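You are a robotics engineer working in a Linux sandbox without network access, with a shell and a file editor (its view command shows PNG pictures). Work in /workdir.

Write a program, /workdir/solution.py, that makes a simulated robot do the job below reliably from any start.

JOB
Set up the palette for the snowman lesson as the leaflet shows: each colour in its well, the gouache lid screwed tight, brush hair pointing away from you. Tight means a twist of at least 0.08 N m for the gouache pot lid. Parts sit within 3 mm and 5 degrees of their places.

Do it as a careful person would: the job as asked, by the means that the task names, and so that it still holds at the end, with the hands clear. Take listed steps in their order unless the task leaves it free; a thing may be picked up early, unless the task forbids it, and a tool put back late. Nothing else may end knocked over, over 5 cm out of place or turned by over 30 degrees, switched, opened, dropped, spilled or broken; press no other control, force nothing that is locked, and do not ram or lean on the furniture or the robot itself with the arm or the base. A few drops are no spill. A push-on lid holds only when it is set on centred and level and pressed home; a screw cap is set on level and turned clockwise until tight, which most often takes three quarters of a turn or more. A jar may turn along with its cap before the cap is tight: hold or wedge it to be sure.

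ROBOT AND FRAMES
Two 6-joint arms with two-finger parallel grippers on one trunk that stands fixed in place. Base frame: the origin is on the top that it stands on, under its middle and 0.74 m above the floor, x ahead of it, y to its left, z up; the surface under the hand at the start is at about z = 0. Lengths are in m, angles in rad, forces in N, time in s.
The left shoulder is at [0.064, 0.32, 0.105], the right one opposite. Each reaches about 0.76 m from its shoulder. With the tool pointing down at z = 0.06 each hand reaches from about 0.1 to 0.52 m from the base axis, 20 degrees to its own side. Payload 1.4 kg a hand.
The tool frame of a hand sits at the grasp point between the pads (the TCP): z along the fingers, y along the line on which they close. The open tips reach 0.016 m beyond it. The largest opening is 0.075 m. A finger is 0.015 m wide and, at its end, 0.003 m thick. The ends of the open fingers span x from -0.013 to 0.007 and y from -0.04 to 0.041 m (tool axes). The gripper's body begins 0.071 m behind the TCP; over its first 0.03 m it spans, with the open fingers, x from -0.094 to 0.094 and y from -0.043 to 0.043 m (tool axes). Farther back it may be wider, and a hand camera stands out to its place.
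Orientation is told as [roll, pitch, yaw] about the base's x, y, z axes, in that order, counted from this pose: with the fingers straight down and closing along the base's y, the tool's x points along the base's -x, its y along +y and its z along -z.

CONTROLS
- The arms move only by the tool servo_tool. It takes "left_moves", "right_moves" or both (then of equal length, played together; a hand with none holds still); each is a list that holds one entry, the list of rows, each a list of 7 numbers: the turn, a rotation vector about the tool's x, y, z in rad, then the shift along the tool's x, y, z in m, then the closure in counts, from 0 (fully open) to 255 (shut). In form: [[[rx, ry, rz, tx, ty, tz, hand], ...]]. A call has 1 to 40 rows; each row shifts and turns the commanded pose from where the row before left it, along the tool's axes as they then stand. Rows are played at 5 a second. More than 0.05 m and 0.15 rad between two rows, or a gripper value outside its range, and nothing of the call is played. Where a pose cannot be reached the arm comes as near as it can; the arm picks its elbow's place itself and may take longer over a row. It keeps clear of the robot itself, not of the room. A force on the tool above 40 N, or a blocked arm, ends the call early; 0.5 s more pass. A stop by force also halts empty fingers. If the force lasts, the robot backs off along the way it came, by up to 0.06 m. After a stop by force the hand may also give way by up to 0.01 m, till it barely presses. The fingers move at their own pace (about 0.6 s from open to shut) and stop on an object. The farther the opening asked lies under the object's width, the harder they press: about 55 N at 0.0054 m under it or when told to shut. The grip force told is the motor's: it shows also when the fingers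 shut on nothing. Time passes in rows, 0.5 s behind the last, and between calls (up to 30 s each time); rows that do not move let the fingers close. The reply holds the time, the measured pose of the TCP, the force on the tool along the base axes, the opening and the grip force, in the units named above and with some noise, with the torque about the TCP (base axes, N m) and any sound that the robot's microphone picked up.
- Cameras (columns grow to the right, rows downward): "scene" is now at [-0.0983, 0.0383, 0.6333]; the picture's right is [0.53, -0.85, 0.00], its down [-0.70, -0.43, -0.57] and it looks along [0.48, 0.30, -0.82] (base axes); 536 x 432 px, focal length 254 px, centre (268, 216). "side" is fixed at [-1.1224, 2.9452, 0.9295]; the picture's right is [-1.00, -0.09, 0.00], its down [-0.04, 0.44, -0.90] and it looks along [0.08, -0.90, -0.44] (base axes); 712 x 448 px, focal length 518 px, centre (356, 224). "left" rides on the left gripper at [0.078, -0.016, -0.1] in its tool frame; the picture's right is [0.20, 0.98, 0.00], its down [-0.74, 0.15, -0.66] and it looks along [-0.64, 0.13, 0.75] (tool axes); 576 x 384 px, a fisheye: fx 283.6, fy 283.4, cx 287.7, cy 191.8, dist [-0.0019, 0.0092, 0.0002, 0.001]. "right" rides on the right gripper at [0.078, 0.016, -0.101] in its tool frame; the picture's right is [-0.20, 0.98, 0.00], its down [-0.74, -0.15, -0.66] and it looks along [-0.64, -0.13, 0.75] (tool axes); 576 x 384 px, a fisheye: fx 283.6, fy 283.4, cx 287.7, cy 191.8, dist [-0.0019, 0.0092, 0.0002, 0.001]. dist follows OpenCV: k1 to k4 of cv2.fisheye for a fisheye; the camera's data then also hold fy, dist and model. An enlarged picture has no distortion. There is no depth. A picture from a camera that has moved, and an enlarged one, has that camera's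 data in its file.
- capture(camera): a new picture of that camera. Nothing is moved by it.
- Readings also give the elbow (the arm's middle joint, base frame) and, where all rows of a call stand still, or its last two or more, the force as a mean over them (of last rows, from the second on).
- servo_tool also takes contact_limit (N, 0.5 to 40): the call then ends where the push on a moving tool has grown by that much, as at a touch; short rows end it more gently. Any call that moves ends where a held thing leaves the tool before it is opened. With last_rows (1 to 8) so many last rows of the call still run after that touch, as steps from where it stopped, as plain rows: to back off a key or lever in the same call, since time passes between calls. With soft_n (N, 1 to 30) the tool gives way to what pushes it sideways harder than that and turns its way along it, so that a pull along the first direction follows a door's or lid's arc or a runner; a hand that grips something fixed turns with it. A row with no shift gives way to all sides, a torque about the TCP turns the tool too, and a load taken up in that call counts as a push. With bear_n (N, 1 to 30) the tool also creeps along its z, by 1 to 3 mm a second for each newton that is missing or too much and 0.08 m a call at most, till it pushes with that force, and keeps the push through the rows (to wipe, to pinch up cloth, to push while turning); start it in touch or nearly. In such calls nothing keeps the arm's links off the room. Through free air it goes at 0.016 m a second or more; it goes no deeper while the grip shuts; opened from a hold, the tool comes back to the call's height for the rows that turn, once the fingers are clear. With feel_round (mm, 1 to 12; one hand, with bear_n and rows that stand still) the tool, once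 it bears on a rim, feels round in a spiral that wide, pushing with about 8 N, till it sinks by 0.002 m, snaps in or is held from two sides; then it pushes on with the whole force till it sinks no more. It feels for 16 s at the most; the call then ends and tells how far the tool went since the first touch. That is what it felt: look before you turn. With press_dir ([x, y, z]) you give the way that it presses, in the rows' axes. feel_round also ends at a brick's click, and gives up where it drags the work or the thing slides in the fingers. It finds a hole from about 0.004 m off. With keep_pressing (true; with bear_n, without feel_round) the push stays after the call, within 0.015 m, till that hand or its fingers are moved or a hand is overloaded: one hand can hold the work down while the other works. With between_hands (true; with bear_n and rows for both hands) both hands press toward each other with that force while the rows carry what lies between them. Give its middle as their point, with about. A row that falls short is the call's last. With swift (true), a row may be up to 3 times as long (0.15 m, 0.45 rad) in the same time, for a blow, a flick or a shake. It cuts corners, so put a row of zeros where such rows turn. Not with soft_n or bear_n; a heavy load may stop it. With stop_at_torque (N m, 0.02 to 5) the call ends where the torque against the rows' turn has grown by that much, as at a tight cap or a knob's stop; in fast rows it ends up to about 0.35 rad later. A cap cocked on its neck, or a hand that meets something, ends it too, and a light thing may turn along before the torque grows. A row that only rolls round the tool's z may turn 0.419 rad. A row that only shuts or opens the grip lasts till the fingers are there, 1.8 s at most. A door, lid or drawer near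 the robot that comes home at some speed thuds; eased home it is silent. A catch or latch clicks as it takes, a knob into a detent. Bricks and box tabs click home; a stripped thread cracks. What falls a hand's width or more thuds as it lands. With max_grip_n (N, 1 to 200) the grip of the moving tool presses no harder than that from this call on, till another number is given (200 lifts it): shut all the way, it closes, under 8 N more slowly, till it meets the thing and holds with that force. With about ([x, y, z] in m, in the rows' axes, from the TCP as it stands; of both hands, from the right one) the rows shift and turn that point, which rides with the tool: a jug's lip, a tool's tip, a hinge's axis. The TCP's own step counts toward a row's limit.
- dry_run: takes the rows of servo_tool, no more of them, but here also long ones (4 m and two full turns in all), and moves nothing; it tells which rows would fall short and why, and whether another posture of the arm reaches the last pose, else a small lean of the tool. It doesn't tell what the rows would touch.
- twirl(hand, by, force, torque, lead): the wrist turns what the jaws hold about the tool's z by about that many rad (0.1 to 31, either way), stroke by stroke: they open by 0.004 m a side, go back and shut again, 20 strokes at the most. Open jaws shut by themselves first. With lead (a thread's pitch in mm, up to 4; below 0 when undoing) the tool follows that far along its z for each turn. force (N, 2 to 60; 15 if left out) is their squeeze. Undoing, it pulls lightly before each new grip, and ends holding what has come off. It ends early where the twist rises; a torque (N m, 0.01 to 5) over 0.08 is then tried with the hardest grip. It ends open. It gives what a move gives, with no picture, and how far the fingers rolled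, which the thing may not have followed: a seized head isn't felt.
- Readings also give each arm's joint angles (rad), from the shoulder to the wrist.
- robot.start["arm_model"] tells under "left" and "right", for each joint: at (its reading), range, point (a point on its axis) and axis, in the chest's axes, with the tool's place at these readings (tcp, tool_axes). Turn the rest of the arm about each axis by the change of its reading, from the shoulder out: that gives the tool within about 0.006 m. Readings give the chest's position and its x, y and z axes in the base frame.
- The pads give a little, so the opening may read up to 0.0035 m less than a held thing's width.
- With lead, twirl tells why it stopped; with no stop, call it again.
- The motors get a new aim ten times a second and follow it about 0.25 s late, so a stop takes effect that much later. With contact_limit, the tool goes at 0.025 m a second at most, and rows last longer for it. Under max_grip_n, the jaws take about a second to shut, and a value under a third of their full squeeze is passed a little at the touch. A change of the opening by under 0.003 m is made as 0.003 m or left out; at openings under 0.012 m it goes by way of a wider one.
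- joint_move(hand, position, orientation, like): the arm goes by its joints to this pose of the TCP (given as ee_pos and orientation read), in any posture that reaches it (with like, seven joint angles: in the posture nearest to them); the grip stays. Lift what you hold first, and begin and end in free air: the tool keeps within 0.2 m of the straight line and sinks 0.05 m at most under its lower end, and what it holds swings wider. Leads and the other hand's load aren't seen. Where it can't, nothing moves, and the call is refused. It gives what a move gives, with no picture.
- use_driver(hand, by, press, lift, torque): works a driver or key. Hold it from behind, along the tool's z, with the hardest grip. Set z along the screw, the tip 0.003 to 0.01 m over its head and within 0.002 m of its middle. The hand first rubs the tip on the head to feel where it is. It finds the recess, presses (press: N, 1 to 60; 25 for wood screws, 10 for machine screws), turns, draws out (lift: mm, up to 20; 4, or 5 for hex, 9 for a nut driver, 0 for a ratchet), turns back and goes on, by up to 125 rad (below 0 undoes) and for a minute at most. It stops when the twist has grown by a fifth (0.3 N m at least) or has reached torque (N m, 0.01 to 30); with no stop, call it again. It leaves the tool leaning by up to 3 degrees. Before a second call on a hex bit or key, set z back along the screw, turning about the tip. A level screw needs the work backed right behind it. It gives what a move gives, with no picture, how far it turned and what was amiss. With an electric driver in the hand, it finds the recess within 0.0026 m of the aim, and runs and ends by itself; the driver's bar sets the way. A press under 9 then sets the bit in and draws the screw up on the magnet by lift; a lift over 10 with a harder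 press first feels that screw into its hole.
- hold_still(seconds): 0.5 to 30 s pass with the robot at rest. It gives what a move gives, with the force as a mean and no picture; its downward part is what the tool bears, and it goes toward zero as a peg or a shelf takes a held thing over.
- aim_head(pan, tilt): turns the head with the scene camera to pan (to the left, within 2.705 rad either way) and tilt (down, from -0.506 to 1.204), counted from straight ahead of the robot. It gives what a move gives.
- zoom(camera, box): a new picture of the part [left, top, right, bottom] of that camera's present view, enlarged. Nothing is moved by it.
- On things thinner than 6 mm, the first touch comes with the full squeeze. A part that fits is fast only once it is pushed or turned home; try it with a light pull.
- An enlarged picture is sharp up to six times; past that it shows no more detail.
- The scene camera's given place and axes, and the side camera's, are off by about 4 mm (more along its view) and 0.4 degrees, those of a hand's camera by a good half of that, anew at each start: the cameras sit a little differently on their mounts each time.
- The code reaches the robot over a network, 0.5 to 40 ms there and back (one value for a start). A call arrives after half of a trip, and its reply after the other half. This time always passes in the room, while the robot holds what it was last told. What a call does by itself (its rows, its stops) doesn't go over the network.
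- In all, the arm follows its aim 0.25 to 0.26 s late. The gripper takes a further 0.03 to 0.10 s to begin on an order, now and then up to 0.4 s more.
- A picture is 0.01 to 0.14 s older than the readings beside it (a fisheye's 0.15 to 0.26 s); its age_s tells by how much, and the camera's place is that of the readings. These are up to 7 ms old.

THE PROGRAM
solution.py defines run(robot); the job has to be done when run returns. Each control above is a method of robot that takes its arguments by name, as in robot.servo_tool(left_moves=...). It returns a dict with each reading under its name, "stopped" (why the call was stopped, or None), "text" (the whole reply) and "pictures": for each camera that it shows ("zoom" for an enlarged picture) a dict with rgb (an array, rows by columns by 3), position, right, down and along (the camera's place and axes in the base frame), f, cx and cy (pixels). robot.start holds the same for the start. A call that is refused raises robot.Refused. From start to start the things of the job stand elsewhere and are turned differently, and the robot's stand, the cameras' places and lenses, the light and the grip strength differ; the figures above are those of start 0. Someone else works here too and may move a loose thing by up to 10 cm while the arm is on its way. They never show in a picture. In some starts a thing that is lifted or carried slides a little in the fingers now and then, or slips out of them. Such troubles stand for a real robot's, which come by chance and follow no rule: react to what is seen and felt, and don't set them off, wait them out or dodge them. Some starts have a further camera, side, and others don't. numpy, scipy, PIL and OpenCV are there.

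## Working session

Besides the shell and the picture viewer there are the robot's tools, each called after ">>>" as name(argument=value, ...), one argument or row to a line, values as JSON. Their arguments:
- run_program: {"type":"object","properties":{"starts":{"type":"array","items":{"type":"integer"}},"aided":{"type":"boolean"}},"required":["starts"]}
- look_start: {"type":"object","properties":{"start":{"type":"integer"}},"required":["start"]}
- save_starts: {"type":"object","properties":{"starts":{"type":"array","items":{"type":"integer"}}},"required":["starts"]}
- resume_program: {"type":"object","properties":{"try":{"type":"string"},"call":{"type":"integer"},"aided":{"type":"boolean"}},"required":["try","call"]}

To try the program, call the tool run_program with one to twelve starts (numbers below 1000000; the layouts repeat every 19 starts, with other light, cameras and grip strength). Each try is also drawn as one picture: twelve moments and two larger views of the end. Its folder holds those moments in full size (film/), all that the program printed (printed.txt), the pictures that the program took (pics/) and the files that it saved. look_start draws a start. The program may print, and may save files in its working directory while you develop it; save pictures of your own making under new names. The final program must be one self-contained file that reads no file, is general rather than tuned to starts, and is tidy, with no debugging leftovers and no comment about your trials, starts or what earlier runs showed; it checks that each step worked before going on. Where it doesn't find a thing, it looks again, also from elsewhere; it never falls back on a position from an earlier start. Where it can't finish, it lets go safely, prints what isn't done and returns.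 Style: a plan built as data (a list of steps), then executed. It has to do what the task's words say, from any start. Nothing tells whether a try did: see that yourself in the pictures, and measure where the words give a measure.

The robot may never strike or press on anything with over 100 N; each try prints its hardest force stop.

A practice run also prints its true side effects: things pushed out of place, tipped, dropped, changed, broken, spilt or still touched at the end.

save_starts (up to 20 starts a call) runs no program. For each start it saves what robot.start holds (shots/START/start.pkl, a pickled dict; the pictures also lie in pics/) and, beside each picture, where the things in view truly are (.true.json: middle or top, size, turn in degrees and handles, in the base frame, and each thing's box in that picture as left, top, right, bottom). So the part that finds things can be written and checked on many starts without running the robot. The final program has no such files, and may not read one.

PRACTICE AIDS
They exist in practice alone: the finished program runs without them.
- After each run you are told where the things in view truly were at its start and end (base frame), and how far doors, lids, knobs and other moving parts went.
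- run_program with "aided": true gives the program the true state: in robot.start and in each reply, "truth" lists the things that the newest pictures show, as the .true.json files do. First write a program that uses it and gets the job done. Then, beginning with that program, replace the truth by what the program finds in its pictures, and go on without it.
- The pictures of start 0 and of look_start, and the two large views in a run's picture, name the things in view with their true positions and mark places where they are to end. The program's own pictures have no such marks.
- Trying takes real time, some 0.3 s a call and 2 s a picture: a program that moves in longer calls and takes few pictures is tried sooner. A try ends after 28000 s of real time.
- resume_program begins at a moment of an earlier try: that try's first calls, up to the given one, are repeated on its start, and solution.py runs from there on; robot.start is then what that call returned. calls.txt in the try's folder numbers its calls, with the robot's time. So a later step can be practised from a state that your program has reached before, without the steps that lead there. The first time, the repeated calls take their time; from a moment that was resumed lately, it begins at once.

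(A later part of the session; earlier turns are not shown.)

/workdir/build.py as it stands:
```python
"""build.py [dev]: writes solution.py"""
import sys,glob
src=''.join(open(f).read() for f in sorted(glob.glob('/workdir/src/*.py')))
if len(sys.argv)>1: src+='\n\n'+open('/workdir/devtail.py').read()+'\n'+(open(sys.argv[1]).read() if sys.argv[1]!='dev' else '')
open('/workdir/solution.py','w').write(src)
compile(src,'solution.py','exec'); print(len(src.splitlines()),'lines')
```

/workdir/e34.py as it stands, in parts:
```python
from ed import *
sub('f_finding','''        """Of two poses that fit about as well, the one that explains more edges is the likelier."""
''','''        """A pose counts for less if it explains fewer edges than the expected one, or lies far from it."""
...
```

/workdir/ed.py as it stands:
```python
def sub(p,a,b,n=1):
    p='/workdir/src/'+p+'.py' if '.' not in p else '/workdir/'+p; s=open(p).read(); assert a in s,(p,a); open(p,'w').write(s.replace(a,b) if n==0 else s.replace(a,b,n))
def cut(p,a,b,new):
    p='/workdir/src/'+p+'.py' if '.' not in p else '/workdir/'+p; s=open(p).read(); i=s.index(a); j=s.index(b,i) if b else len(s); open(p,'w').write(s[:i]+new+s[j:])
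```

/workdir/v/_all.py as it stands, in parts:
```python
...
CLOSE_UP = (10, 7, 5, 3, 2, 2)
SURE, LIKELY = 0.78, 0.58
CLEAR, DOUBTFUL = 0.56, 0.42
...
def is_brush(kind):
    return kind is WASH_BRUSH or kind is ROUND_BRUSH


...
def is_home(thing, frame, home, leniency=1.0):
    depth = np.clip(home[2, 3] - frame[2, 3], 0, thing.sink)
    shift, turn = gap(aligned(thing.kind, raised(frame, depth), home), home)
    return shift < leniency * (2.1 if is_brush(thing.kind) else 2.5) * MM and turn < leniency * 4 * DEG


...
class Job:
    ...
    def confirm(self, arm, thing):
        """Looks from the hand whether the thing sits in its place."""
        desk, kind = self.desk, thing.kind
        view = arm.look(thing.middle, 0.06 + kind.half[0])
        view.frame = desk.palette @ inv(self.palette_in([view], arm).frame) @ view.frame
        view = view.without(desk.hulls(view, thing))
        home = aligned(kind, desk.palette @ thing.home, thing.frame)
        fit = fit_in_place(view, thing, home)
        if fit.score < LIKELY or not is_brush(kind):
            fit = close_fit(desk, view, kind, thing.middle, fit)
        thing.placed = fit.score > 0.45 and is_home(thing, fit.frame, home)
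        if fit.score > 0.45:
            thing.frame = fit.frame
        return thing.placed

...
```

View /workdir/v/a.png

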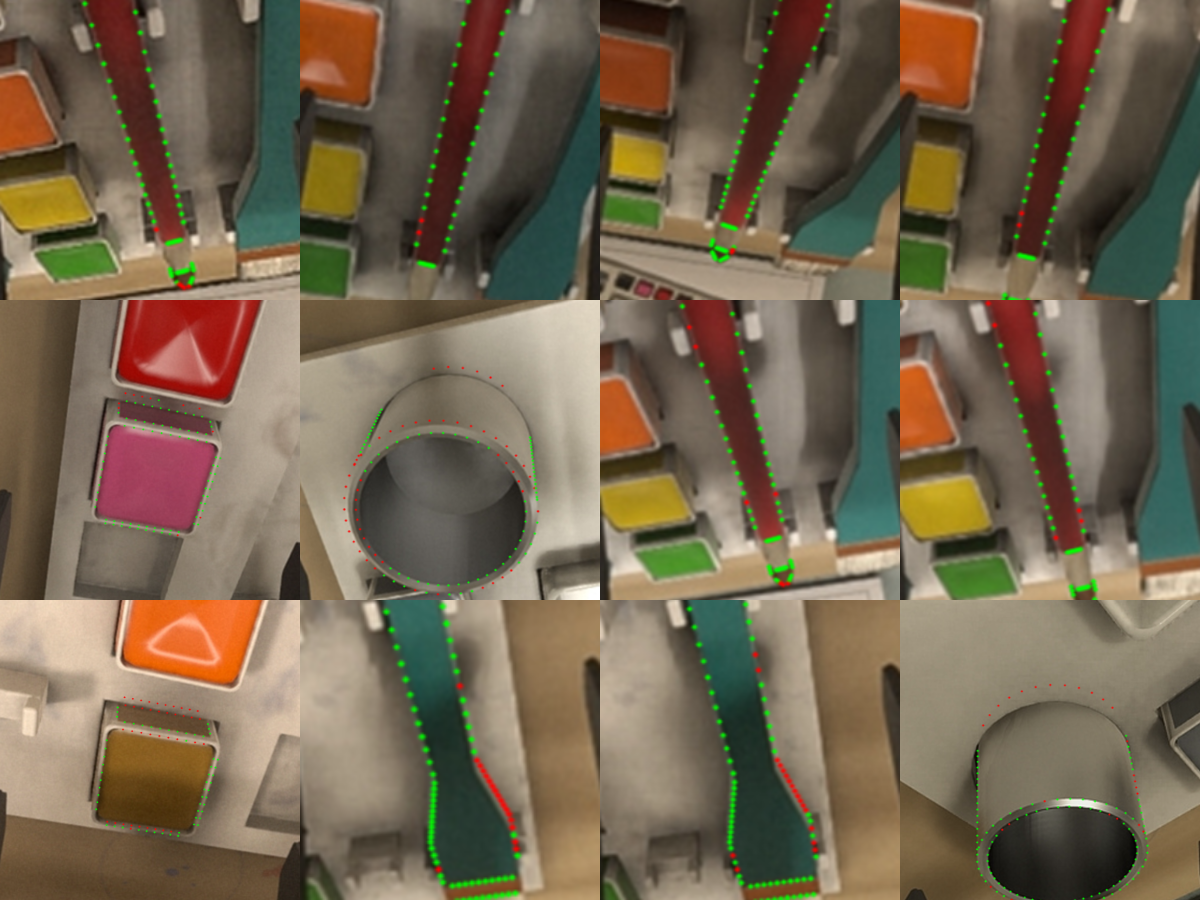

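```bash
cd /workdir && cat > e38.py <<'E'
from ed import *
sub('i_job','''        if fit.score < LIKELY or not is_brush(kind):
            fit = close_fit''','''        if fit.score < LIKELY or not (is_brush(kind) or fit.score > SEATED and is_home(thing, fit.frame, home)):
            fit = close_fit''')
sub('f_finding','SURE, LIKELY = 0.78, 0.58','SURE, SEATED, LIKELY = 0.78, 0.68, 0.58')
sub('f_finding','(2.1 if is_brush(thing.kind) else 2.5)','(2.1 if is_brush(thing.kind) else 2.9)')
E
python e38.py; OMP_NUM_THREADS=1 python build.py dev
```

```text
2415 lines
```

>>> run_program(
  starts=[90,109,108,127,96,98,102,103],
)

```text
start 90: the program ran to its end; ended at 1212 s after 672 calls; force stops 0; side effects: none; picture: runs/028_start90/film.png
truly, at the start (base frame, m): ochre paint pan middle [0.436, 0.252, 0.02], turned 5.0 degrees; orange paint pan middle [0.194, -0.118, 0.02], turned -27.0 degrees; lemon paint pan middle [0.504, 0.339, 0.019], turned 144.0 degrees; leaf green paint pan middle [0.358, 0.191, 0.02], turned 120.0 degrees; turquoise paint pan middle [0.486, 0.135, 0.02], turned -95.0 degrees; cobalt paint pan middle [0.199, -0.002, 0.02], turned 11.0 degrees; violet paint pan middle [0.205, 0.075, 0.02], turned 131.0 degrees; grey paint pan middle [0.418, 0.331, 0.02], turned 68.0 degrees; sienna paint pan middle [0.281, 0.189, 0.02], turned -120.0 degrees; red paint pan middle [0.419, 0.135, 0.02], turned -94.0 degrees; rose paint pan middle [0.107, 0.082, 0.011], turned 142.0 degrees; black paint pan middle [0.516, 0.257, 0.02], turned -76.0 degrees; mixing dish middle [0.3, -0.385, 0.02], turned 0.0 degrees; steel dipper middle [0.512, -0.383, 0.032], turned 80.0 degrees; square gouache pot middle [0.044, 0.175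, 0.023], turned -106.0 degrees; teal wash brush middle [0.349, -0.475, 0.029], turned 0.0 degrees
truly, at the end (base frame, m): ochre paint pan middle [0.278, -0.03, 0.025], turned 0.0 degrees; orange paint pan middle [0.326, -0.03, 0.025], turned -89.0 degrees; lemon paint pan middle [0.374, -0.03, 0.025], turned 90.0 degrees; leaf green paint pan middle [0.421, -0.03, 0.025], turned 0.0 degrees; turquoise paint pan middle [0.422, -0.085, 0.025], turned -90.0 degrees; cobalt paint pan middle [0.422, -0.129, 0.025], turned 90.0 degrees; violet paint pan middle [0.422, -0.173, 0.025], turned 90.0 degrees; grey paint pan middle [0.422, -0.216, 0.025], turned 90.0 degrees; sienna paint pan middle [0.277, -0.085, 0.025], turned 180.0 degrees; red paint pan middle [0.278, -0.129, 0.025], turned 0.0 degrees; rose paint pan middle [0.279, -0.173, 0.025], turned 0.0 degrees; black paint pan middle [0.278, -0.217, 0.025], turned 0.0 degrees; mixing dish middle [0.349, -0.15, 0.025], turned -90.0 degrees; steel dipper middle [0.399, -0.272, 0.037], turned 55.0 degrees; square gouache pot middle [0.295, -0.272, 0.037], turned -91.0 degrees; teal wash brush middle [0.349, 0.056, 0.043], turned 0.0 degrees
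The palette is set up.

start 109: the program ran to its end; ended at 1009 s after 562 calls; force stops 0; side effects: none; picture: runs/028_start109/film.png
truly, at the start (base frame, m): ochre paint pan middle [0.436, 0.252, 0.02], turned 5.0 degrees; orange paint pan middle [0.194, -0.118, 0.02], turned -27.0 degrees; lemon paint pan middle [0.504, 0.339, 0.019], turned 144.0 degrees; leaf green paint pan middle [0.358, 0.191, 0.02], turned 120.0 degrees; turquoise paint pan middle [0.486, 0.135, 0.02], turned -95.0 degrees; cobalt paint pan middle [0.199, -0.002, 0.02], turned 11.0 degrees; violet paint pan middle [0.205, 0.075, 0.02], turned 131.0 degrees; grey paint pan middle [0.418, 0.331, 0.02], turned 68.0 degrees; sienna paint pan middle [0.281, 0.189, 0.02], turned -120.0 degrees; red paint pan middle [0.419, 0.135, 0.02], turned -94.0 degrees; rose paint pan middle [0.107, 0.082, 0.011], turned 142.0 degrees; black paint pan middle [0.516, 0.257, 0.02], turned -76.0 degrees; mixing dish middle [0.3, -0.385, 0.02], turned 0.0 degrees; steel dipper middle [0.512, -0.383, 0.032], turned 80.0 degrees; square gouache pot middle [0.044, 0.175, 0.023], turned -106.0 degrees; teal wash brush middle [0.349, -0.475, 0.029], turned 0.0 degrees
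truly, at the end (base frame, m): ochre paint pan middle [0.278, -0.03, 0.025], turned 1.0 degrees; orange paint pan middle [0.326, -0.03, 0.025], turned -91.0 degrees; lemon paint pan middle [0.374, -0.03, 0.025], turned 90.0 degrees; leaf green paint pan middle [0.421, -0.03, 0.025], turned 90.0 degrees; turquoise paint pan middle [0.422, -0.085, 0.025], turned -180.0 degrees; cobalt paint pan middle [0.422, -0.129, 0.025], turned 90.0 degrees; violet paint pan middle [0.422, -0.173, 0.025], turned 90.0 degrees; grey paint pan middle [0.422, -0.218, 0.025], turned 90.0 degrees; sienna paint pan middle [0.278, -0.084, 0.025], turned 180.0 degrees; red paint pan middle [0.278, -0.129, 0.025], turned 179.0 degrees; rose paint pan middle [0.278, -0.173, 0.025], turned -180.0 degrees; black paint pan middle [0.278, -0.217, 0.025], turned 179.0 degrees; mixing dish middle [0.351, -0.151, 0.025], turned -90.0 degrees; steel dipper middle [0.401, -0.271, 0.037], turned 111.0 degrees; square gouache pot middle [0.295, -0.272, 0.037], turned 1.0 degrees; teal wash brush middle [0.35, 0.056, 0.043], turned -1.0 degrees
The palette is set up.

start 108: the program ran to its end; ended at 2447 s after 845 calls; force stops 0; side effects: none; picture: runs/028_start108/film.png
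truly, at the start (base frame, m): ochre paint pan middle [0.419, 0.003, 0.02], turned -90.0 degrees; orange paint pan middle [0.363, -0.063, 0.02], turned -92.0 degrees; lemon paint pan middle [0.486, 0.071, 0.02], turned -87.0 degrees; leaf green paint pan middle [0.309, 0.004, 0.02], turned -124.0 degrees; turquoise paint pan middle [0.504, 0.123, 0.02], turned -98.0 degrees; cobalt paint pan middle [0.126, -0.152, 0.011], turned -131.0 degrees; violet paint pan middle [0.225, 0.03, 0.02], turned -160.0 degrees; grey paint pan middle [0.498, -0.001, 0.02], turned 85.0 degrees; sienna paint pan middle [0.301, 0.082, 0.02], turned 70.0 degrees; red paint pan middle [0.437, -0.086, 0.02], turned -2.0 degrees; rose paint pan middle [0.042, -0.174, 0.011], turned -63.0 degrees; black paint pan middle [0.41, 0.087, 0.02], turned 3.0 degrees; mixing dish middle [0.3, -0.585, 0.02], turned 0.0 degrees; steel dipper middle [0.44, -0.618, 0.032], turned 85.0 degrees; square gouache pot middle [0.215, -0.098, 0.032], turned -74.0 degrees; teal wash brush middle [0.349, -0.675, 0.029], turned 0.0 degrees
truly, at the end (base frame, m): ochre paint pan middle [0.278, -0.23, 0.025], turned -90.0 degrees; orange paint pan middle [0.326, -0.229, 0.025], turned -180.0 degrees; lemon paint pan middle [0.375, -0.23, 0.025], turned 0.0 degrees; leaf green paint pan middle [0.422, -0.23, 0.025], turned -180.0 degrees; turquoise paint pan middle [0.423, -0.285, 0.025], turned -90.0 degrees; cobalt paint pan middle [0.421, -0.329, 0.025], turned 180.0 degrees; violet paint pan middle [0.422, -0.373, 0.025], turned 179.0 degrees; grey paint pan middle [0.422, -0.417, 0.025], turned -180.0 degrees; sienna paint pan middle [0.278, -0.285, 0.025], turned -1.0 degrees; red paint pan middle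 [0.278, -0.329, 0.025], turned 0.0 degrees; rose paint pan middle [0.006, -0.206, 0.011], turned -36.0 degrees; black paint pan middle [0.278, -0.417, 0.025], turned -180.0 degrees; mixing dish middle [0.349, -0.35, 0.025], turned -90.0 degrees; steel dipper middle [0.4, -0.472, 0.037], turned 85.0 degrees; square gouache pot middle [0.295, -0.472, 0.037], turned -88.0 degrees; teal wash brush middle [0.348, -0.144, 0.043], turned 0.0 degrees
Not done: put the rose pan in its place

start 127: the program ran to its end; ended at 973 s after 540 calls; force stops 0; side effects: none; picture: runs/028_start127/film.png
truly, at the start (base frame, m): ochre paint pan middle [0.419, 0.003, 0.02], turned -90.0 degrees; orange paint pan middle [0.363, -0.063, 0.02], turned -92.0 degrees; lemon paint pan middle [0.486, 0.071, 0.02], turned -87.0 degrees; leaf green paint pan middle [0.309, 0.004, 0.02], turned -124.0 degrees; turquoise paint pan middle [0.504, 0.123, 0.02], turned -98.0 degrees; cobalt paint pan middle [0.126, -0.152, 0.011], turned -131.0 degrees; violet paint pan middle [0.225, 0.03, 0.02], turned -160.0 degrees; grey paint pan middle [0.498, -0.001, 0.02], turned 85.0 degrees; sienna paint pan middle [0.301, 0.082, 0.02], turned 70.0 degrees; red paint pan middle [0.437, -0.086, 0.02], turned -2.0 degrees; rose paint pan middle [0.042, -0.174, 0.011], turned -63.0 degrees; black paint pan middle [0.41, 0.087, 0.02], turned 3.0 degrees; mixing dish middle [0.3, -0.585, 0.02], turned 0.0 degrees; steel dipper middle [0.44, -0.618, 0.032], turned 85.0 degrees; square gouache pot middle [0.215, -0.098, 0.032], turned -74.0 degrees; teal wash brush middle [0.349, -0.675, 0.029], turned 0.0 degrees
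truly, at the end (base frame, m): ochre paint pan middle [0.278, -0.23, 0.025], turned -91.0 degrees; orange paint pan middle [0.326, -0.23, 0.025], turned 180.0 degrees; lemon paint pan middle [0.374, -0.23, 0.025], turned -180.0 degrees; leaf green paint pan middle [0.423, -0.23, 0.025], turned 180.0 degrees; turquoise paint pan middle [0.422, -0.285, 0.025], turned 180.0 degrees; cobalt paint pan middle [0.422, -0.329, 0.025], turned -180.0 degrees; violet paint pan middle [0.422, -0.373, 0.025], turned -180.0 degrees; grey paint pan middle [0.422, -0.417, 0.025], turned 90.0 degrees; sienna paint pan middle [0.278, -0.285, 0.025], turned 0.0 degrees; red paint pan middle [0.278, -0.329, 0.025], turned 0.0 degrees; rose paint pan middle [0.278, -0.373, 0.025], turned -91.0 degrees; black paint pan middle [0.278, -0.417, 0.025], turned 179.0 degrees; mixing dish middle [0.35, -0.35, 0.025], turned -90.0 degrees; steel dipper middle [0.4, -0.471, 0.037], turned 85.0 degrees; square gouache pot middle [0.295, -0.472, 0.037], turned -178.0 degrees; teal wash brush middle [0.349, -0.144, 0.043], turned 0.0 degrees
The palette is set up.

start 96: the program ran to its end; ended at 779 s after 470 calls; force stops 0; side effects: none; picture: runs/028_start96/film.png
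truly, at the start (base frame, m): ochre paint pan middle [0.448, 0.593, 0.02], turned 20.0 degrees; orange paint pan middle [0.028, 0.416, 0.011], turned 76.0 degrees; lemon paint pan middle [0.455, 0.652, 0.02], turned -85.0 degrees; leaf green paint pan middle [0.052, 0.546, 0.011], turned -68.0 degrees; turquoise paint pan middle [0.486, 0.535, 0.02], turned -95.0 degrees; cobalt paint pan middle [0.235, 0.61, 0.02], turned -168.0 degrees; violet paint pan middle [0.305, 0.537, 0.02], turned 86.0 degrees; grey paint pan middle [0.369, 0.701, 0.02], turned -156.0 degrees; sienna paint pan middle [0.099, 0.683, 0.011], turned 4.0 degrees; red paint pan middle [0.407, 0.516, 0.02], turned -132.0 degrees; rose paint pan middle [0.214, 0.384, 0.02], turned -158.0 degrees; black paint pan middle [0.474, 0.744, 0.017], turned 0.0 degrees; mixing dish middle [0.291, 0.015, 0.02], turned -24.0 degrees; steel dipper middle [0.472, 0.034, 0.032], turned -14.0 degrees; square gouache pot middle [0.236, 0.54, 0.032], turned -73.0 degrees; teal wash brush middle [0.349, -0.075, 0.029], turned 0.0 degrees
truly, at the end (base frame, m): ochre paint pan middle [0.278, 0.37, 0.025], turned 0.0 degrees; orange paint pan middle [0.326, 0.37, 0.025], turned 0.0 degrees; lemon paint pan middle [0.374, 0.37, 0.025], turned 0.0 degrees; leaf green paint pan middle [0.422, 0.37, 0.025], turned 0.0 degrees; turquoise paint pan middle [0.423, 0.316, 0.025], turned -90.0 degrees; cobalt paint pan middle [0.421, 0.271, 0.025], turned 180.0 degrees; violet paint pan middle [0.422, 0.227, 0.025], turned 90.0 degrees; grey paint pan middle [0.422, 0.182, 0.025], turned 0.0 degrees; sienna paint pan middle [0.279, 0.315, 0.025], turned 90.0 degrees; red paint pan middle [0.278, 0.271, 0.025],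 turned -180.0 degrees; rose paint pan middle [0.279, 0.226, 0.025], turned 180.0 degrees; black paint pan middle [0.278, 0.184, 0.025], turned 180.0 degrees; mixing dish middle [0.349, 0.25, 0.025], turned -90.0 degrees; steel dipper middle [0.401, 0.129, 0.037], turned 15.0 degrees; square gouache pot middle [0.295, 0.128, 0.037], turned -90.0 degrees; teal wash brush middle [0.349, 0.456, 0.043], turned 0.0 degrees
The palette is set up.

start 98: the program ran to its end; ended at 832 s after 495 calls; force stops 0; side effects: none; picture: runs/028_start98/film.png
truly, at the start (base frame, m): ochre paint pan middle [0.431, 0.215, 0.02], turned -179.0 degrees; orange paint pan middle [0.31, 0.225, 0.02], turned -156.0 degrees; lemon paint pan middle [0.515, 0.302, 0.02], turned 143.0 degrees; leaf green paint pan middle [0.203, 0.174, 0.02], turned -19.0 degrees; turquoise paint pan middle [0.348, 0.34, 0.019], turned 28.0 degrees; cobalt paint pan middle [0.241, 0.238, 0.02], turned -127.0 degrees; violet paint pan middle [0.092, 0.018, 0.011], turned 50.0 degrees; grey paint pan middle [0.488, 0.174, 0.02], turned 13.0 degrees; sienna paint pan middle [0.104, 0.125, 0.011], turned 67.0 degrees; red paint pan middle [0.48, 0.112, 0.02], turned 174.0 degrees; rose paint pan middle [0.189, -0.008, 0.02], turned 146.0 degrees; black paint pan middle [0.417, 0.157, 0.02], turned -173.0 degrees; mixing dish middle [0.3, -0.385, 0.02], turned 0.0 degrees; steel dipper middle [0.457, -0.4, 0.032], turned 25.0 degrees; square gouache pot middle [0.163, 0.244, 0.028], turned -20.0 degrees; teal wash brush middle [0.349, -0.475, 0.029], turned 0.0 degrees
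truly, at the end (base frame, m): ochre paint pan middle [0.278, -0.03, 0.025], turned -89.0 degrees; orange paint pan middle [0.326, -0.03, 0.025], turned -179.0 degrees; lemon paint pan middle [0.374, -0.03, 0.025], turned 90.0 degrees; leaf green paint pan middle [0.422, -0.03, 0.025], turned -90.0 degrees; turquoise paint pan middle [0.422, -0.085, 0.025], turned -180.0 degrees; cobalt paint pan middle [0.422, -0.129, 0.025], turned -180.0 degrees; violet paint pan middle [0.422, -0.173, 0.025], turned 0.0 degrees; grey paint pan middle [0.422, -0.218, 0.025], turned 90.0 degrees; sienna paint pan middle [0.278, -0.085, 0.025], turned 90.0 degrees; red paint pan middle [0.279, -0.129, 0.025], turned -90.0 degrees; rose paint pan middle [0.278, -0.174, 0.025], turned 90.0 degrees; black paint pan middle [0.278, -0.217, 0.025], turned -180.0 degrees; mixing dish middle [0.349, -0.15, 0.025], turned -90.0 degrees; steel dipper middle [0.399, -0.273, 0.037], turned 25.0 degrees; square gouache pot middle [0.295, -0.272, 0.037], turned 90.0 degrees; teal wash brush middle [0.349, 0.056, 0.043], turned -1.0 degrees
The palette is set up.

start 102: the program ran to its end; ended at 1203 s after 744 calls; force stops 0; side effects: none; picture: runs/028_start102/film.png
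truly, at the start (base frame, m): ochre paint pan middle [0.468, 0.495, 0.02], turned -26.0 degrees; orange paint pan middle [0.182, 0.233, 0.02], turned 22.0 degrees; lemon paint pan middle [0.492, 0.612, 0.02], turned 85.0 degrees; leaf green paint pan middle [0.282, 0.553, 0.02], turned 137.0 degrees; turquoise paint pan middle [0.486, 0.435, 0.02], turned -95.0 degrees; cobalt paint pan middle [0.145, 0.384, 0.011], turned 136.0 degrees; violet paint pan middle [0.358, 0.425, 0.02], turned -79.0 degrees; grey paint pan middle [0.36, 0.614, 0.02], turned 116.0 degrees; sienna paint pan middle [0.046, 0.506, 0.011], turned 138.0 degrees; red paint pan middle [0.419, 0.435, 0.02], turned -94.0 degrees; rose paint pan middle [0.17, 0.324, 0.017], turned 3.0 degrees; black paint pan middle [0.433, 0.601, 0.02], turned 96.0 degrees; mixing dish middle [0.3, -0.085, 0.02], turned 0.0 degrees; steel dipper middle [0.449, -0.068, 0.032], turned -111.0 degrees; square gouache pot middle [0.168, 0.444, 0.029], turned 116.0 degrees; teal wash brush middle [0.349, -0.175, 0.029], turned 0.0 degrees
truly, at the end (base frame, m): ochre paint pan middle [0.278, 0.27, 0.025], turned -90.0 degrees; orange paint pan middle [0.326, 0.27, 0.025], turned 0.0 degrees; lemon paint pan middle [0.374, 0.27, 0.025], turned 90.0 degrees; leaf green paint pan middle [0.422, 0.269, 0.025], turned 90.0 degrees; turquoise paint pan middle [0.422, 0.216, 0.025], turned -90.0 degrees; cobalt paint pan middle [0.422, 0.172, 0.025], turned 90.0 degrees; violet paint pan middle [0.422, 0.127, 0.025], turned -180.0 degrees; grey paint pan middle [0.422, 0.083, 0.025], turned 90.0 degrees; sienna paint pan middle [0.278, 0.215, 0.025], turned 0.0 degrees; red paint pan middle [0.278, 0.171, 0.025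], turned -90.0 degrees; rose paint pan middle [0.277, 0.127, 0.025], turned -90.0 degrees; black paint pan middle [0.279, 0.083, 0.025], turned 90.0 degrees; mixing dish middle [0.35, 0.149, 0.025], turned -90.0 degrees; steel dipper middle [0.4, 0.028, 0.037], turned -112.0 degrees; square gouache pot middle [0.295, 0.028, 0.037], turned 91.0 degrees; teal wash brush middle [0.349, 0.355, 0.043], turned 0.0 degrees
The palette is set up.

start 103: the program ran to its end; ended at 1129 s after 645 calls; force stops 0; side effects: none; picture: runs/028_start103/film.png
truly, at the start (base frame, m): ochre paint pan middle [0.405, 0.327, 0.02], turned 91.0 degrees; orange paint pan middle [0.216, -0.066, 0.02], turned -167.0 degrees; lemon paint pan middle [0.528, 0.289, 0.018], turned 66.0 degrees; leaf green paint pan middle [0.329, 0.213, 0.02], turned 116.0 degrees; turquoise paint pan middle [0.459, 0.341, 0.019], turned 37.0 degrees; cobalt paint pan middle [0.165, 0.284, 0.016], turned 22.0 degrees; violet paint pan middle [0.071, 0.147, 0.011], turned -92.0 degrees; grey paint pan middle [0.317, 0.347, 0.017], turned 166.0 degrees; sienna paint pan middle [0.386, 0.266, 0.02], turned 17.0 degrees; red paint pan middle [0.411, 0.115, 0.02], turned 176.0 degrees; rose paint pan middle [0.116, 0.013, 0.011], turned -62.0 degrees; black paint pan middle [0.456, 0.173, 0.02], turned 15.0 degrees; mixing dish middle [0.297, -0.366, 0.02], turned 174.0 degrees; steel dipper middle [0.513, -0.44, 0.032], turned -34.0 degrees; square gouache pot middle [0.23, 0.128, 0.032], turned 77.0 degrees; teal wash brush middle [0.349, -0.475, 0.029], turned 0.0 degrees
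truly, at the end (base frame, m): ochre paint pan middle [0.279, -0.029, 0.025], turned 90.0 degrees; orange paint pan middle [0.326, -0.03, 0.025], turned -180.0 degrees; lemon paint pan middle [0.375, -0.03, 0.025], turned 0.0 degrees; leaf green paint pan middle [0.423, -0.03, 0.025], turned 90.0 degrees; turquoise paint pan middle [0.422, -0.085, 0.025], turned 90.0 degrees; cobalt paint pan middle [0.422, -0.129, 0.025], turned 1.0 degrees; violet paint pan middle [0.422, -0.174, 0.025], turned -90.0 degrees; grey paint pan middle [0.422, -0.217, 0.025], turned 1.0 degrees; sienna paint pan middle [0.278, -0.085, 0.025], turned 0.0 degrees; red paint pan middle [0.278, -0.13, 0.025], turned 0.0 degrees; rose paint pan middle [0.278, -0.174, 0.025], turned 180.0 degrees; black paint pan middle [0.278, -0.217, 0.025], turned 0.0 degrees; mixing dish middle [0.35, -0.15, 0.025], turned -90.0 degrees; steel dipper middle [0.4, -0.272, 0.037], turned -5.0 degrees; square gouache pot middle [0.295, -0.272, 0.037], turned 0.0 degrees; teal wash brush middle [0.35, 0.056, 0.043], turned 0.0 degrees
The palette is set up.
```

```bash
cd /workdir; ls runs | tail -20; for d in runs/028_*; do echo "== $d"; grep -E "TROUBLE|STOPPED|UNLOAD|NOT CONF|REVIEW|FAILED|CRASH|nudge" $d/trace.txt | cut -c1-170 | head -30; done
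```

```text
023_start69
023_start70
024_start63
025_start71
025_start73
025_start74
025_start75
025_start82
025_start88
025_start89
026_start89
027_start89
028_start102
028_start103
028_start108
028_start109
028_start127
028_start90
028_start96
028_start98
== runs/028_start102
[149 223s 455] TROUBLE in grasp : the fingers met something on the way to the cobalt pan
[155 236s 471] TROUBLE in grasp : the fingers met something on the way to the cobalt pan
[257 387s 698] TROUBLE in grasp : the fingers met something on the way to the rose pan
[258 389s 713] nudge rose pan ('left', np.float64(2.79), array([  9., -51.,   0.]), '(165.3 390.2 23.5 | -69.0 -148.0 -10.9)')
[274 421s 751] nudged to (162.4 308.4 0.8 | -1.3 2.9 -3.2)
[290 453s 798] TROUBLE in grasp : the fingers met something on the way to the rose pan
[296 470s 822] TROUBLE in grasp : the fingers met something on the way to the rose pan
[310 476s 941] nudge rose pan ('left', np.float64(0.87), array([ 9., 51.,  0.]), '(155.3 255.7 24.6 | 96.5 -121.1 -3.0)')
[326 540s 975] nudged to (168.5 348.3 2.6 | -0.1 0.0 -3.2)
[330 550s 985] TROUBLE in grasp : the fingers met something on the way to the rose pan
[391 643s 1134] TROUBLE in examine : the gouache pot is not where it was seen
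[494 817s 1414]    STOPPED stopped in row 30 (left hand): the torque grew by the amount asked; the commanded pose is now the measured one
[495 818s 1416]    STOPPED stopped in row 3 (left hand): the torque grew by the amount asked; the commanded pose is now the measured one
[499 822s 1426] nudge wash brush None
[560 922s 1560] NOT CONFIRMED leaf green pan 0.68 (-1.9 6.3 2.7 | -1.7 1.5 -0.5) 
[578 944s 1597] NOT CONFIRMED leaf green pan 0.74 (-1.6 6.5 2.2 | -1.3 1.2 0.4) 
[578 944s 1597] TROUBLE in advance : the leaf green pan does not sit in its place
[581 947s 1603] NOT CONFIRMED leaf green pan 0.75 (-1.3 6.9 1.7 | -1.4 0.9 0.5) 
[599 967s 1639] NOT CONFIRMED leaf green pan 0.61 (-4.7 -1.1 14.4 | -6.5 -16.5 -4.0) 
[599 967s 1639] TROUBLE in advance : the leaf green pan does not sit in its place
[604 973s 1649] NOT CONFIRMED leaf green pan 0.73 (-4.2 -0.8 13.4 | -6.6 -17.0 -1.8) 
[609 984s 1671] NOT CONFIRMED lemon pan 0.74 (-2.1 3.0 2.8 | -1.9 1.1 -0.8) 
[612 989s 1680] NOT CONFIRMED lemon pan 0.69 (-0.7 7.0 4.1 | 2.6 -0.3 0.3) 
[628 1017s 1718] NOT CONFIRMED leaf green pan 0.60 (2.0 0.8 10.0 | -0.1 0.6 1.4) 
[631 1022s 1724] NOT CONFIRMED leaf green pan 0.72 (-17.8 2.7 25.5 | 0.4 89.6 1.0) 
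[640 1037s 1745] NOT CONFIRMED leaf green pan 0.67 (0.6 4.0 2.2 | -0.6 -1.8 0.7) 
[643 1042s 1753] NOT CONFIRMED leaf green pan 0.69 (-1.0 4.0 1.3 | -2.4 1.4 0.6) 
[661 1061s 1783] NOT CONFIRMED leaf green pan 0.74 (-1.5 1.8 2.0 | -2.3 1.4 -0.7) 
[661 1061s 1783] TROUBLE in advance : the leaf green pan does not sit in its place
[702 1131s 1875] TROUBLE in grasp : the fingers did not close on the orange pan
== runs/028_start103
[221 393s 740]    STOPPED stopped in row 6 (right hand): the held thing left the tool; the commanded pose is now the measured one
[221 393s 740] TROUBLE in pick : the cobalt pan has slipped out of the fingers
[266 464s 840] TROUBLE in pick : the violet pan has slipped out of the fingers
[595 1055s 1755]    STOPPED stopped in row 5 (right hand): the torque grew by the amount asked; the commanded pose is now the measured one
[596 1056s 1756]    STOPPED stopped in row 3 (right hand): the torque grew by the amount asked; the commanded pose is now the measured one
== runs/028_start108
[31 75s 217]    STOPPED stopped in row 5 (right hand): the held thing left the tool; the commanded pose is now the measured one
[31 75s 217] TROUBLE in pick : the leaf green pan has slipped out of the fingers
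[239 416s 738]    STOPPED stopped in row 5 (left hand): the held thing left the tool; the commanded pose is now the measured one
[239 416s 738] TROUBLE in pick : the grey pan has slipped out of the fingers
[328 549s 972] nudge rose pan ('left', np.float64(0.74), array([-92.,   0.,   0.]), '(82.1 -167.3 23.7 | 4.0 -160.2 25.4)')
[347 601s 1024] nudged to (-23.1 -190.8 0.7 | 1.7 -0.1 37.5)
[350 622s 1048] TROUBLE in travel : the right arm was stopped on its way: out of reach
[357 636s 1068] TROUBLE in grasp : the fingers did not close on the rose pan
[360 646s 1082] TROUBLE in travel : the right arm was stopped on its way: out of reach
[376 698s 1284] TROUBLE in travel : the right arm has no free way
[376 698s 1305] nudge rose pan ('right', np.float64(1.34), array([-40., -33.,   0.]), '(29.2 -140.7 24.6 | -167.7 -14.7 -54.5)')
[395 770s 1386] nudged to (-48.3 -233.0 0.4 | 1.2 0.6 48.5)
[398 793s 1410] TROUBLE in travel : the right arm was stopped on its way: out of reach
[399 794s 1428] nudge rose pan ('right', np.float64(2.36), array([46., 80.,  0.]), '(-72.3 -269.5 22.5 | -117.6 117.6 -18.6)')
[400 815s 1443] TROUBLE in travel : the right arm was stopped on its way: out of reach
[414 828s 1539] nudge rose pan ('right', np.float64(2.47), array([46., 80.,  0.]), '(-69.2 -264.2 22.5 | 156.9 42.1 6.7)')
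[434 917s 1614] nudged to (1.6 -187.3 0.4 | 0.9 1.0 20.7)
[434 917s 1630] nudge rose pan ('right', np.float64(3.77), array([55., 46.,  0.]), '(-43.8 -221.7 22.0 | 60.7 -154.5 33.7)')
[437 949s 1660] TROUBLE in nudge : the fingers did not get behind the rose pan
[438 951s 1680] nudge rose pan ('right', np.float64(4.52), array([-55., -46.,   0.]), '(55.8 -138.3 21.0 | -167.7 -14.7 -54.5)')
[439 975s 1703] TROUBLE in travel : the right arm was stopped on its way: leant on something
[440 976s 1723] nudge rose pan ('right', np.float64(4.77), array([55., 46.,  0.]), '(-32.3 -212.0 22.0 | 157.4 52.9 33.7)')
[458 1026s 1782] nudged to (16.1 -175.2 0.4 | 0.9 1.0 20.7)
[458 1026s 1795] nudge rose pan ('left', np.float64(2.3), array([-72.,   0.,   0.]), '(58.2 -172.2 22.0 | 4.0 -160.2 25.4)')
[462 1056s 1825] TROUBLE in nudge : the fingers did not get behind the rose pan
[478 1071s 1917] nudge rose pan ('right', np.float64(3.73), array([-68., -25.,   0.]), '(81.0 -148.7 21.0 | 167.7 -14.7 54.5)')
[498 1161s 1987] nudged to (4.9 -203.4 0.4 | 1.9 -0.3 54.8)
[498 1161s 2004] nudge rose pan None
[505 1198s 2040] TROUBLE in grasp : the fingers met something on the way to the rose pan
[506 1200s 2060] nudge rose pan None
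== runs/028_start109
[353 600s 1045] nudge gouache pot ('left', np.float64(0.89), array([72.,  0.,  0.]), '(14.2 170.6 20.4 | -162.0 0.0 -0.0)')
[372 661s 1120] nudged to (114.7 173.2 -1.6 | -0.7 1.3 74.4)
[429 768s 1274] NOT CONFIRMED dipper 0.60 (0.9 3.1 5.1 | 0.5 1.4 0.0) 
[429 768s 1274] TROUBLE in advance : the dipper does not sit in its place
[498 918s 1489]    STOPPED stopped in row 5 (right hand): the torque grew by the amount asked; the commanded pose is now the measured one
[499 919s 1492]    STOPPED stopped in row 3 (right hand): the torque grew by the amount asked; the commanded pose is now the measured one
[510 932s 1512]    STOPPED stopped in row 3 (right hand): the torque grew by the amount asked; the commanded pose is now the measured one
[511 933s 1515]    STOPPED stopped in row 4 (right hand): the torque grew by the amount asked; the commanded pose is now the measured one
== runs/028_start127
[285 470s 838] nudge rose pan ('left', np.float64(0.93), array([-92.,   0.,   0.]), '(85.2 -168.5 24.0 | 4.0 -160.2 25.4)')
[304 520s 893] nudged to (-11.3 -195.6 1.6 | 1.9 0.2 54.4)
[305 527s 1049] TROUBLE in travel : the left arm has no free way
[434 789s 1448] NOT CONFIRMED dipper 0.81 (2.2 -1.2 -1.7 | 0.2 -0.2 -0.0) 
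[434 789s 1448] TROUBLE in advance : the dipper does not sit in its place
[475 876s 1601]    STOPPED stopped in row 23 (right hand): the torque grew by the amount asked; the commanded pose is now the measured one
[476 877s 1603]    STOPPED stopped in row 3 (right hand): the torque grew by the amount asked; the commanded pose is now the measured one
== runs/028_start90
[361 640s 1080]    STOPPED stopped in row 5 (right hand): the held thing left the tool; the commanded pose is now the measured one
[361 640s 1080] TROUBLE in pick : the mixing dish has slipped out of the fingers
[396 693s 1185] nudge gouache pot ('left', np.float64(1.02), array([72.,  0.,  0.]), '(13.9 175.8 20.2 | -162.0 0.0 -0.0)')
[415 752s 1258] nudged to (114.6 178.5 -1.9 | -0.2 1.3 74.3)
[423 781s 1291]    STOPPED stopped in row 6 (left hand): the held thing left the tool; the commanded pose is now the measured one
[423 781s 1291] TROUBLE in pick : the gouache pot has slipped out of the fingers
[481 890s 1432]    STOPPED stopped in row 5 (right hand): the held thing left the tool; the commanded pose is now the measured one
[481 890s 1432] TROUBLE in pick : the dipper has slipped out of the fingers
[498 920s 1474] TROUBLE in examine : the dipper is not where it was seen
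[600 1106s 1766]    STOPPED stopped in row 18 (right hand): the torque grew by the amount asked; the commanded pose is now the measured one
[601 1107s 1768]    STOPPED stopped in row 3 (right hand): the torque grew by the amount asked; the commanded pose is now the measured one
[643 1163s 1849] NOT CONFIRMED round brush 0.85 (2.2 0.1 0.1 | 0.0 -0.1 0.1) 
[643 1163s 1849] TROUBLE in advance : the round brush does not sit in its place
[647 1175s 1861] NOT CONFIRMED round brush 0.89 (2.7 0.4 0.1 | -0.0 -0.0 -0.0) 
== runs/028_start96
[272 432s 805] nudge black pan None
[401 662s 1162]    STOPPED stopped in row 33 (left hand): the torque grew by the amount asked; the commanded pose is now the measured one
[402 663s 1165]    STOPPED stopped in row 3 (left hand): the torque grew by the amount asked; the commanded pose is now the measured one
[430 704s 1222] TROUBLE in grasp : the fingers met something on the way to the round brush
== runs/028_start98
[445 758s 1276]    STOPPED stopped in row 5 (right hand): the torque grew by the amount asked; the commanded pose is now the measured one
[446 759s 1279]    STOPPED stopped in row 3 (right hand): the torque grew by the amount asked; the commanded pose is now the measured one
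```

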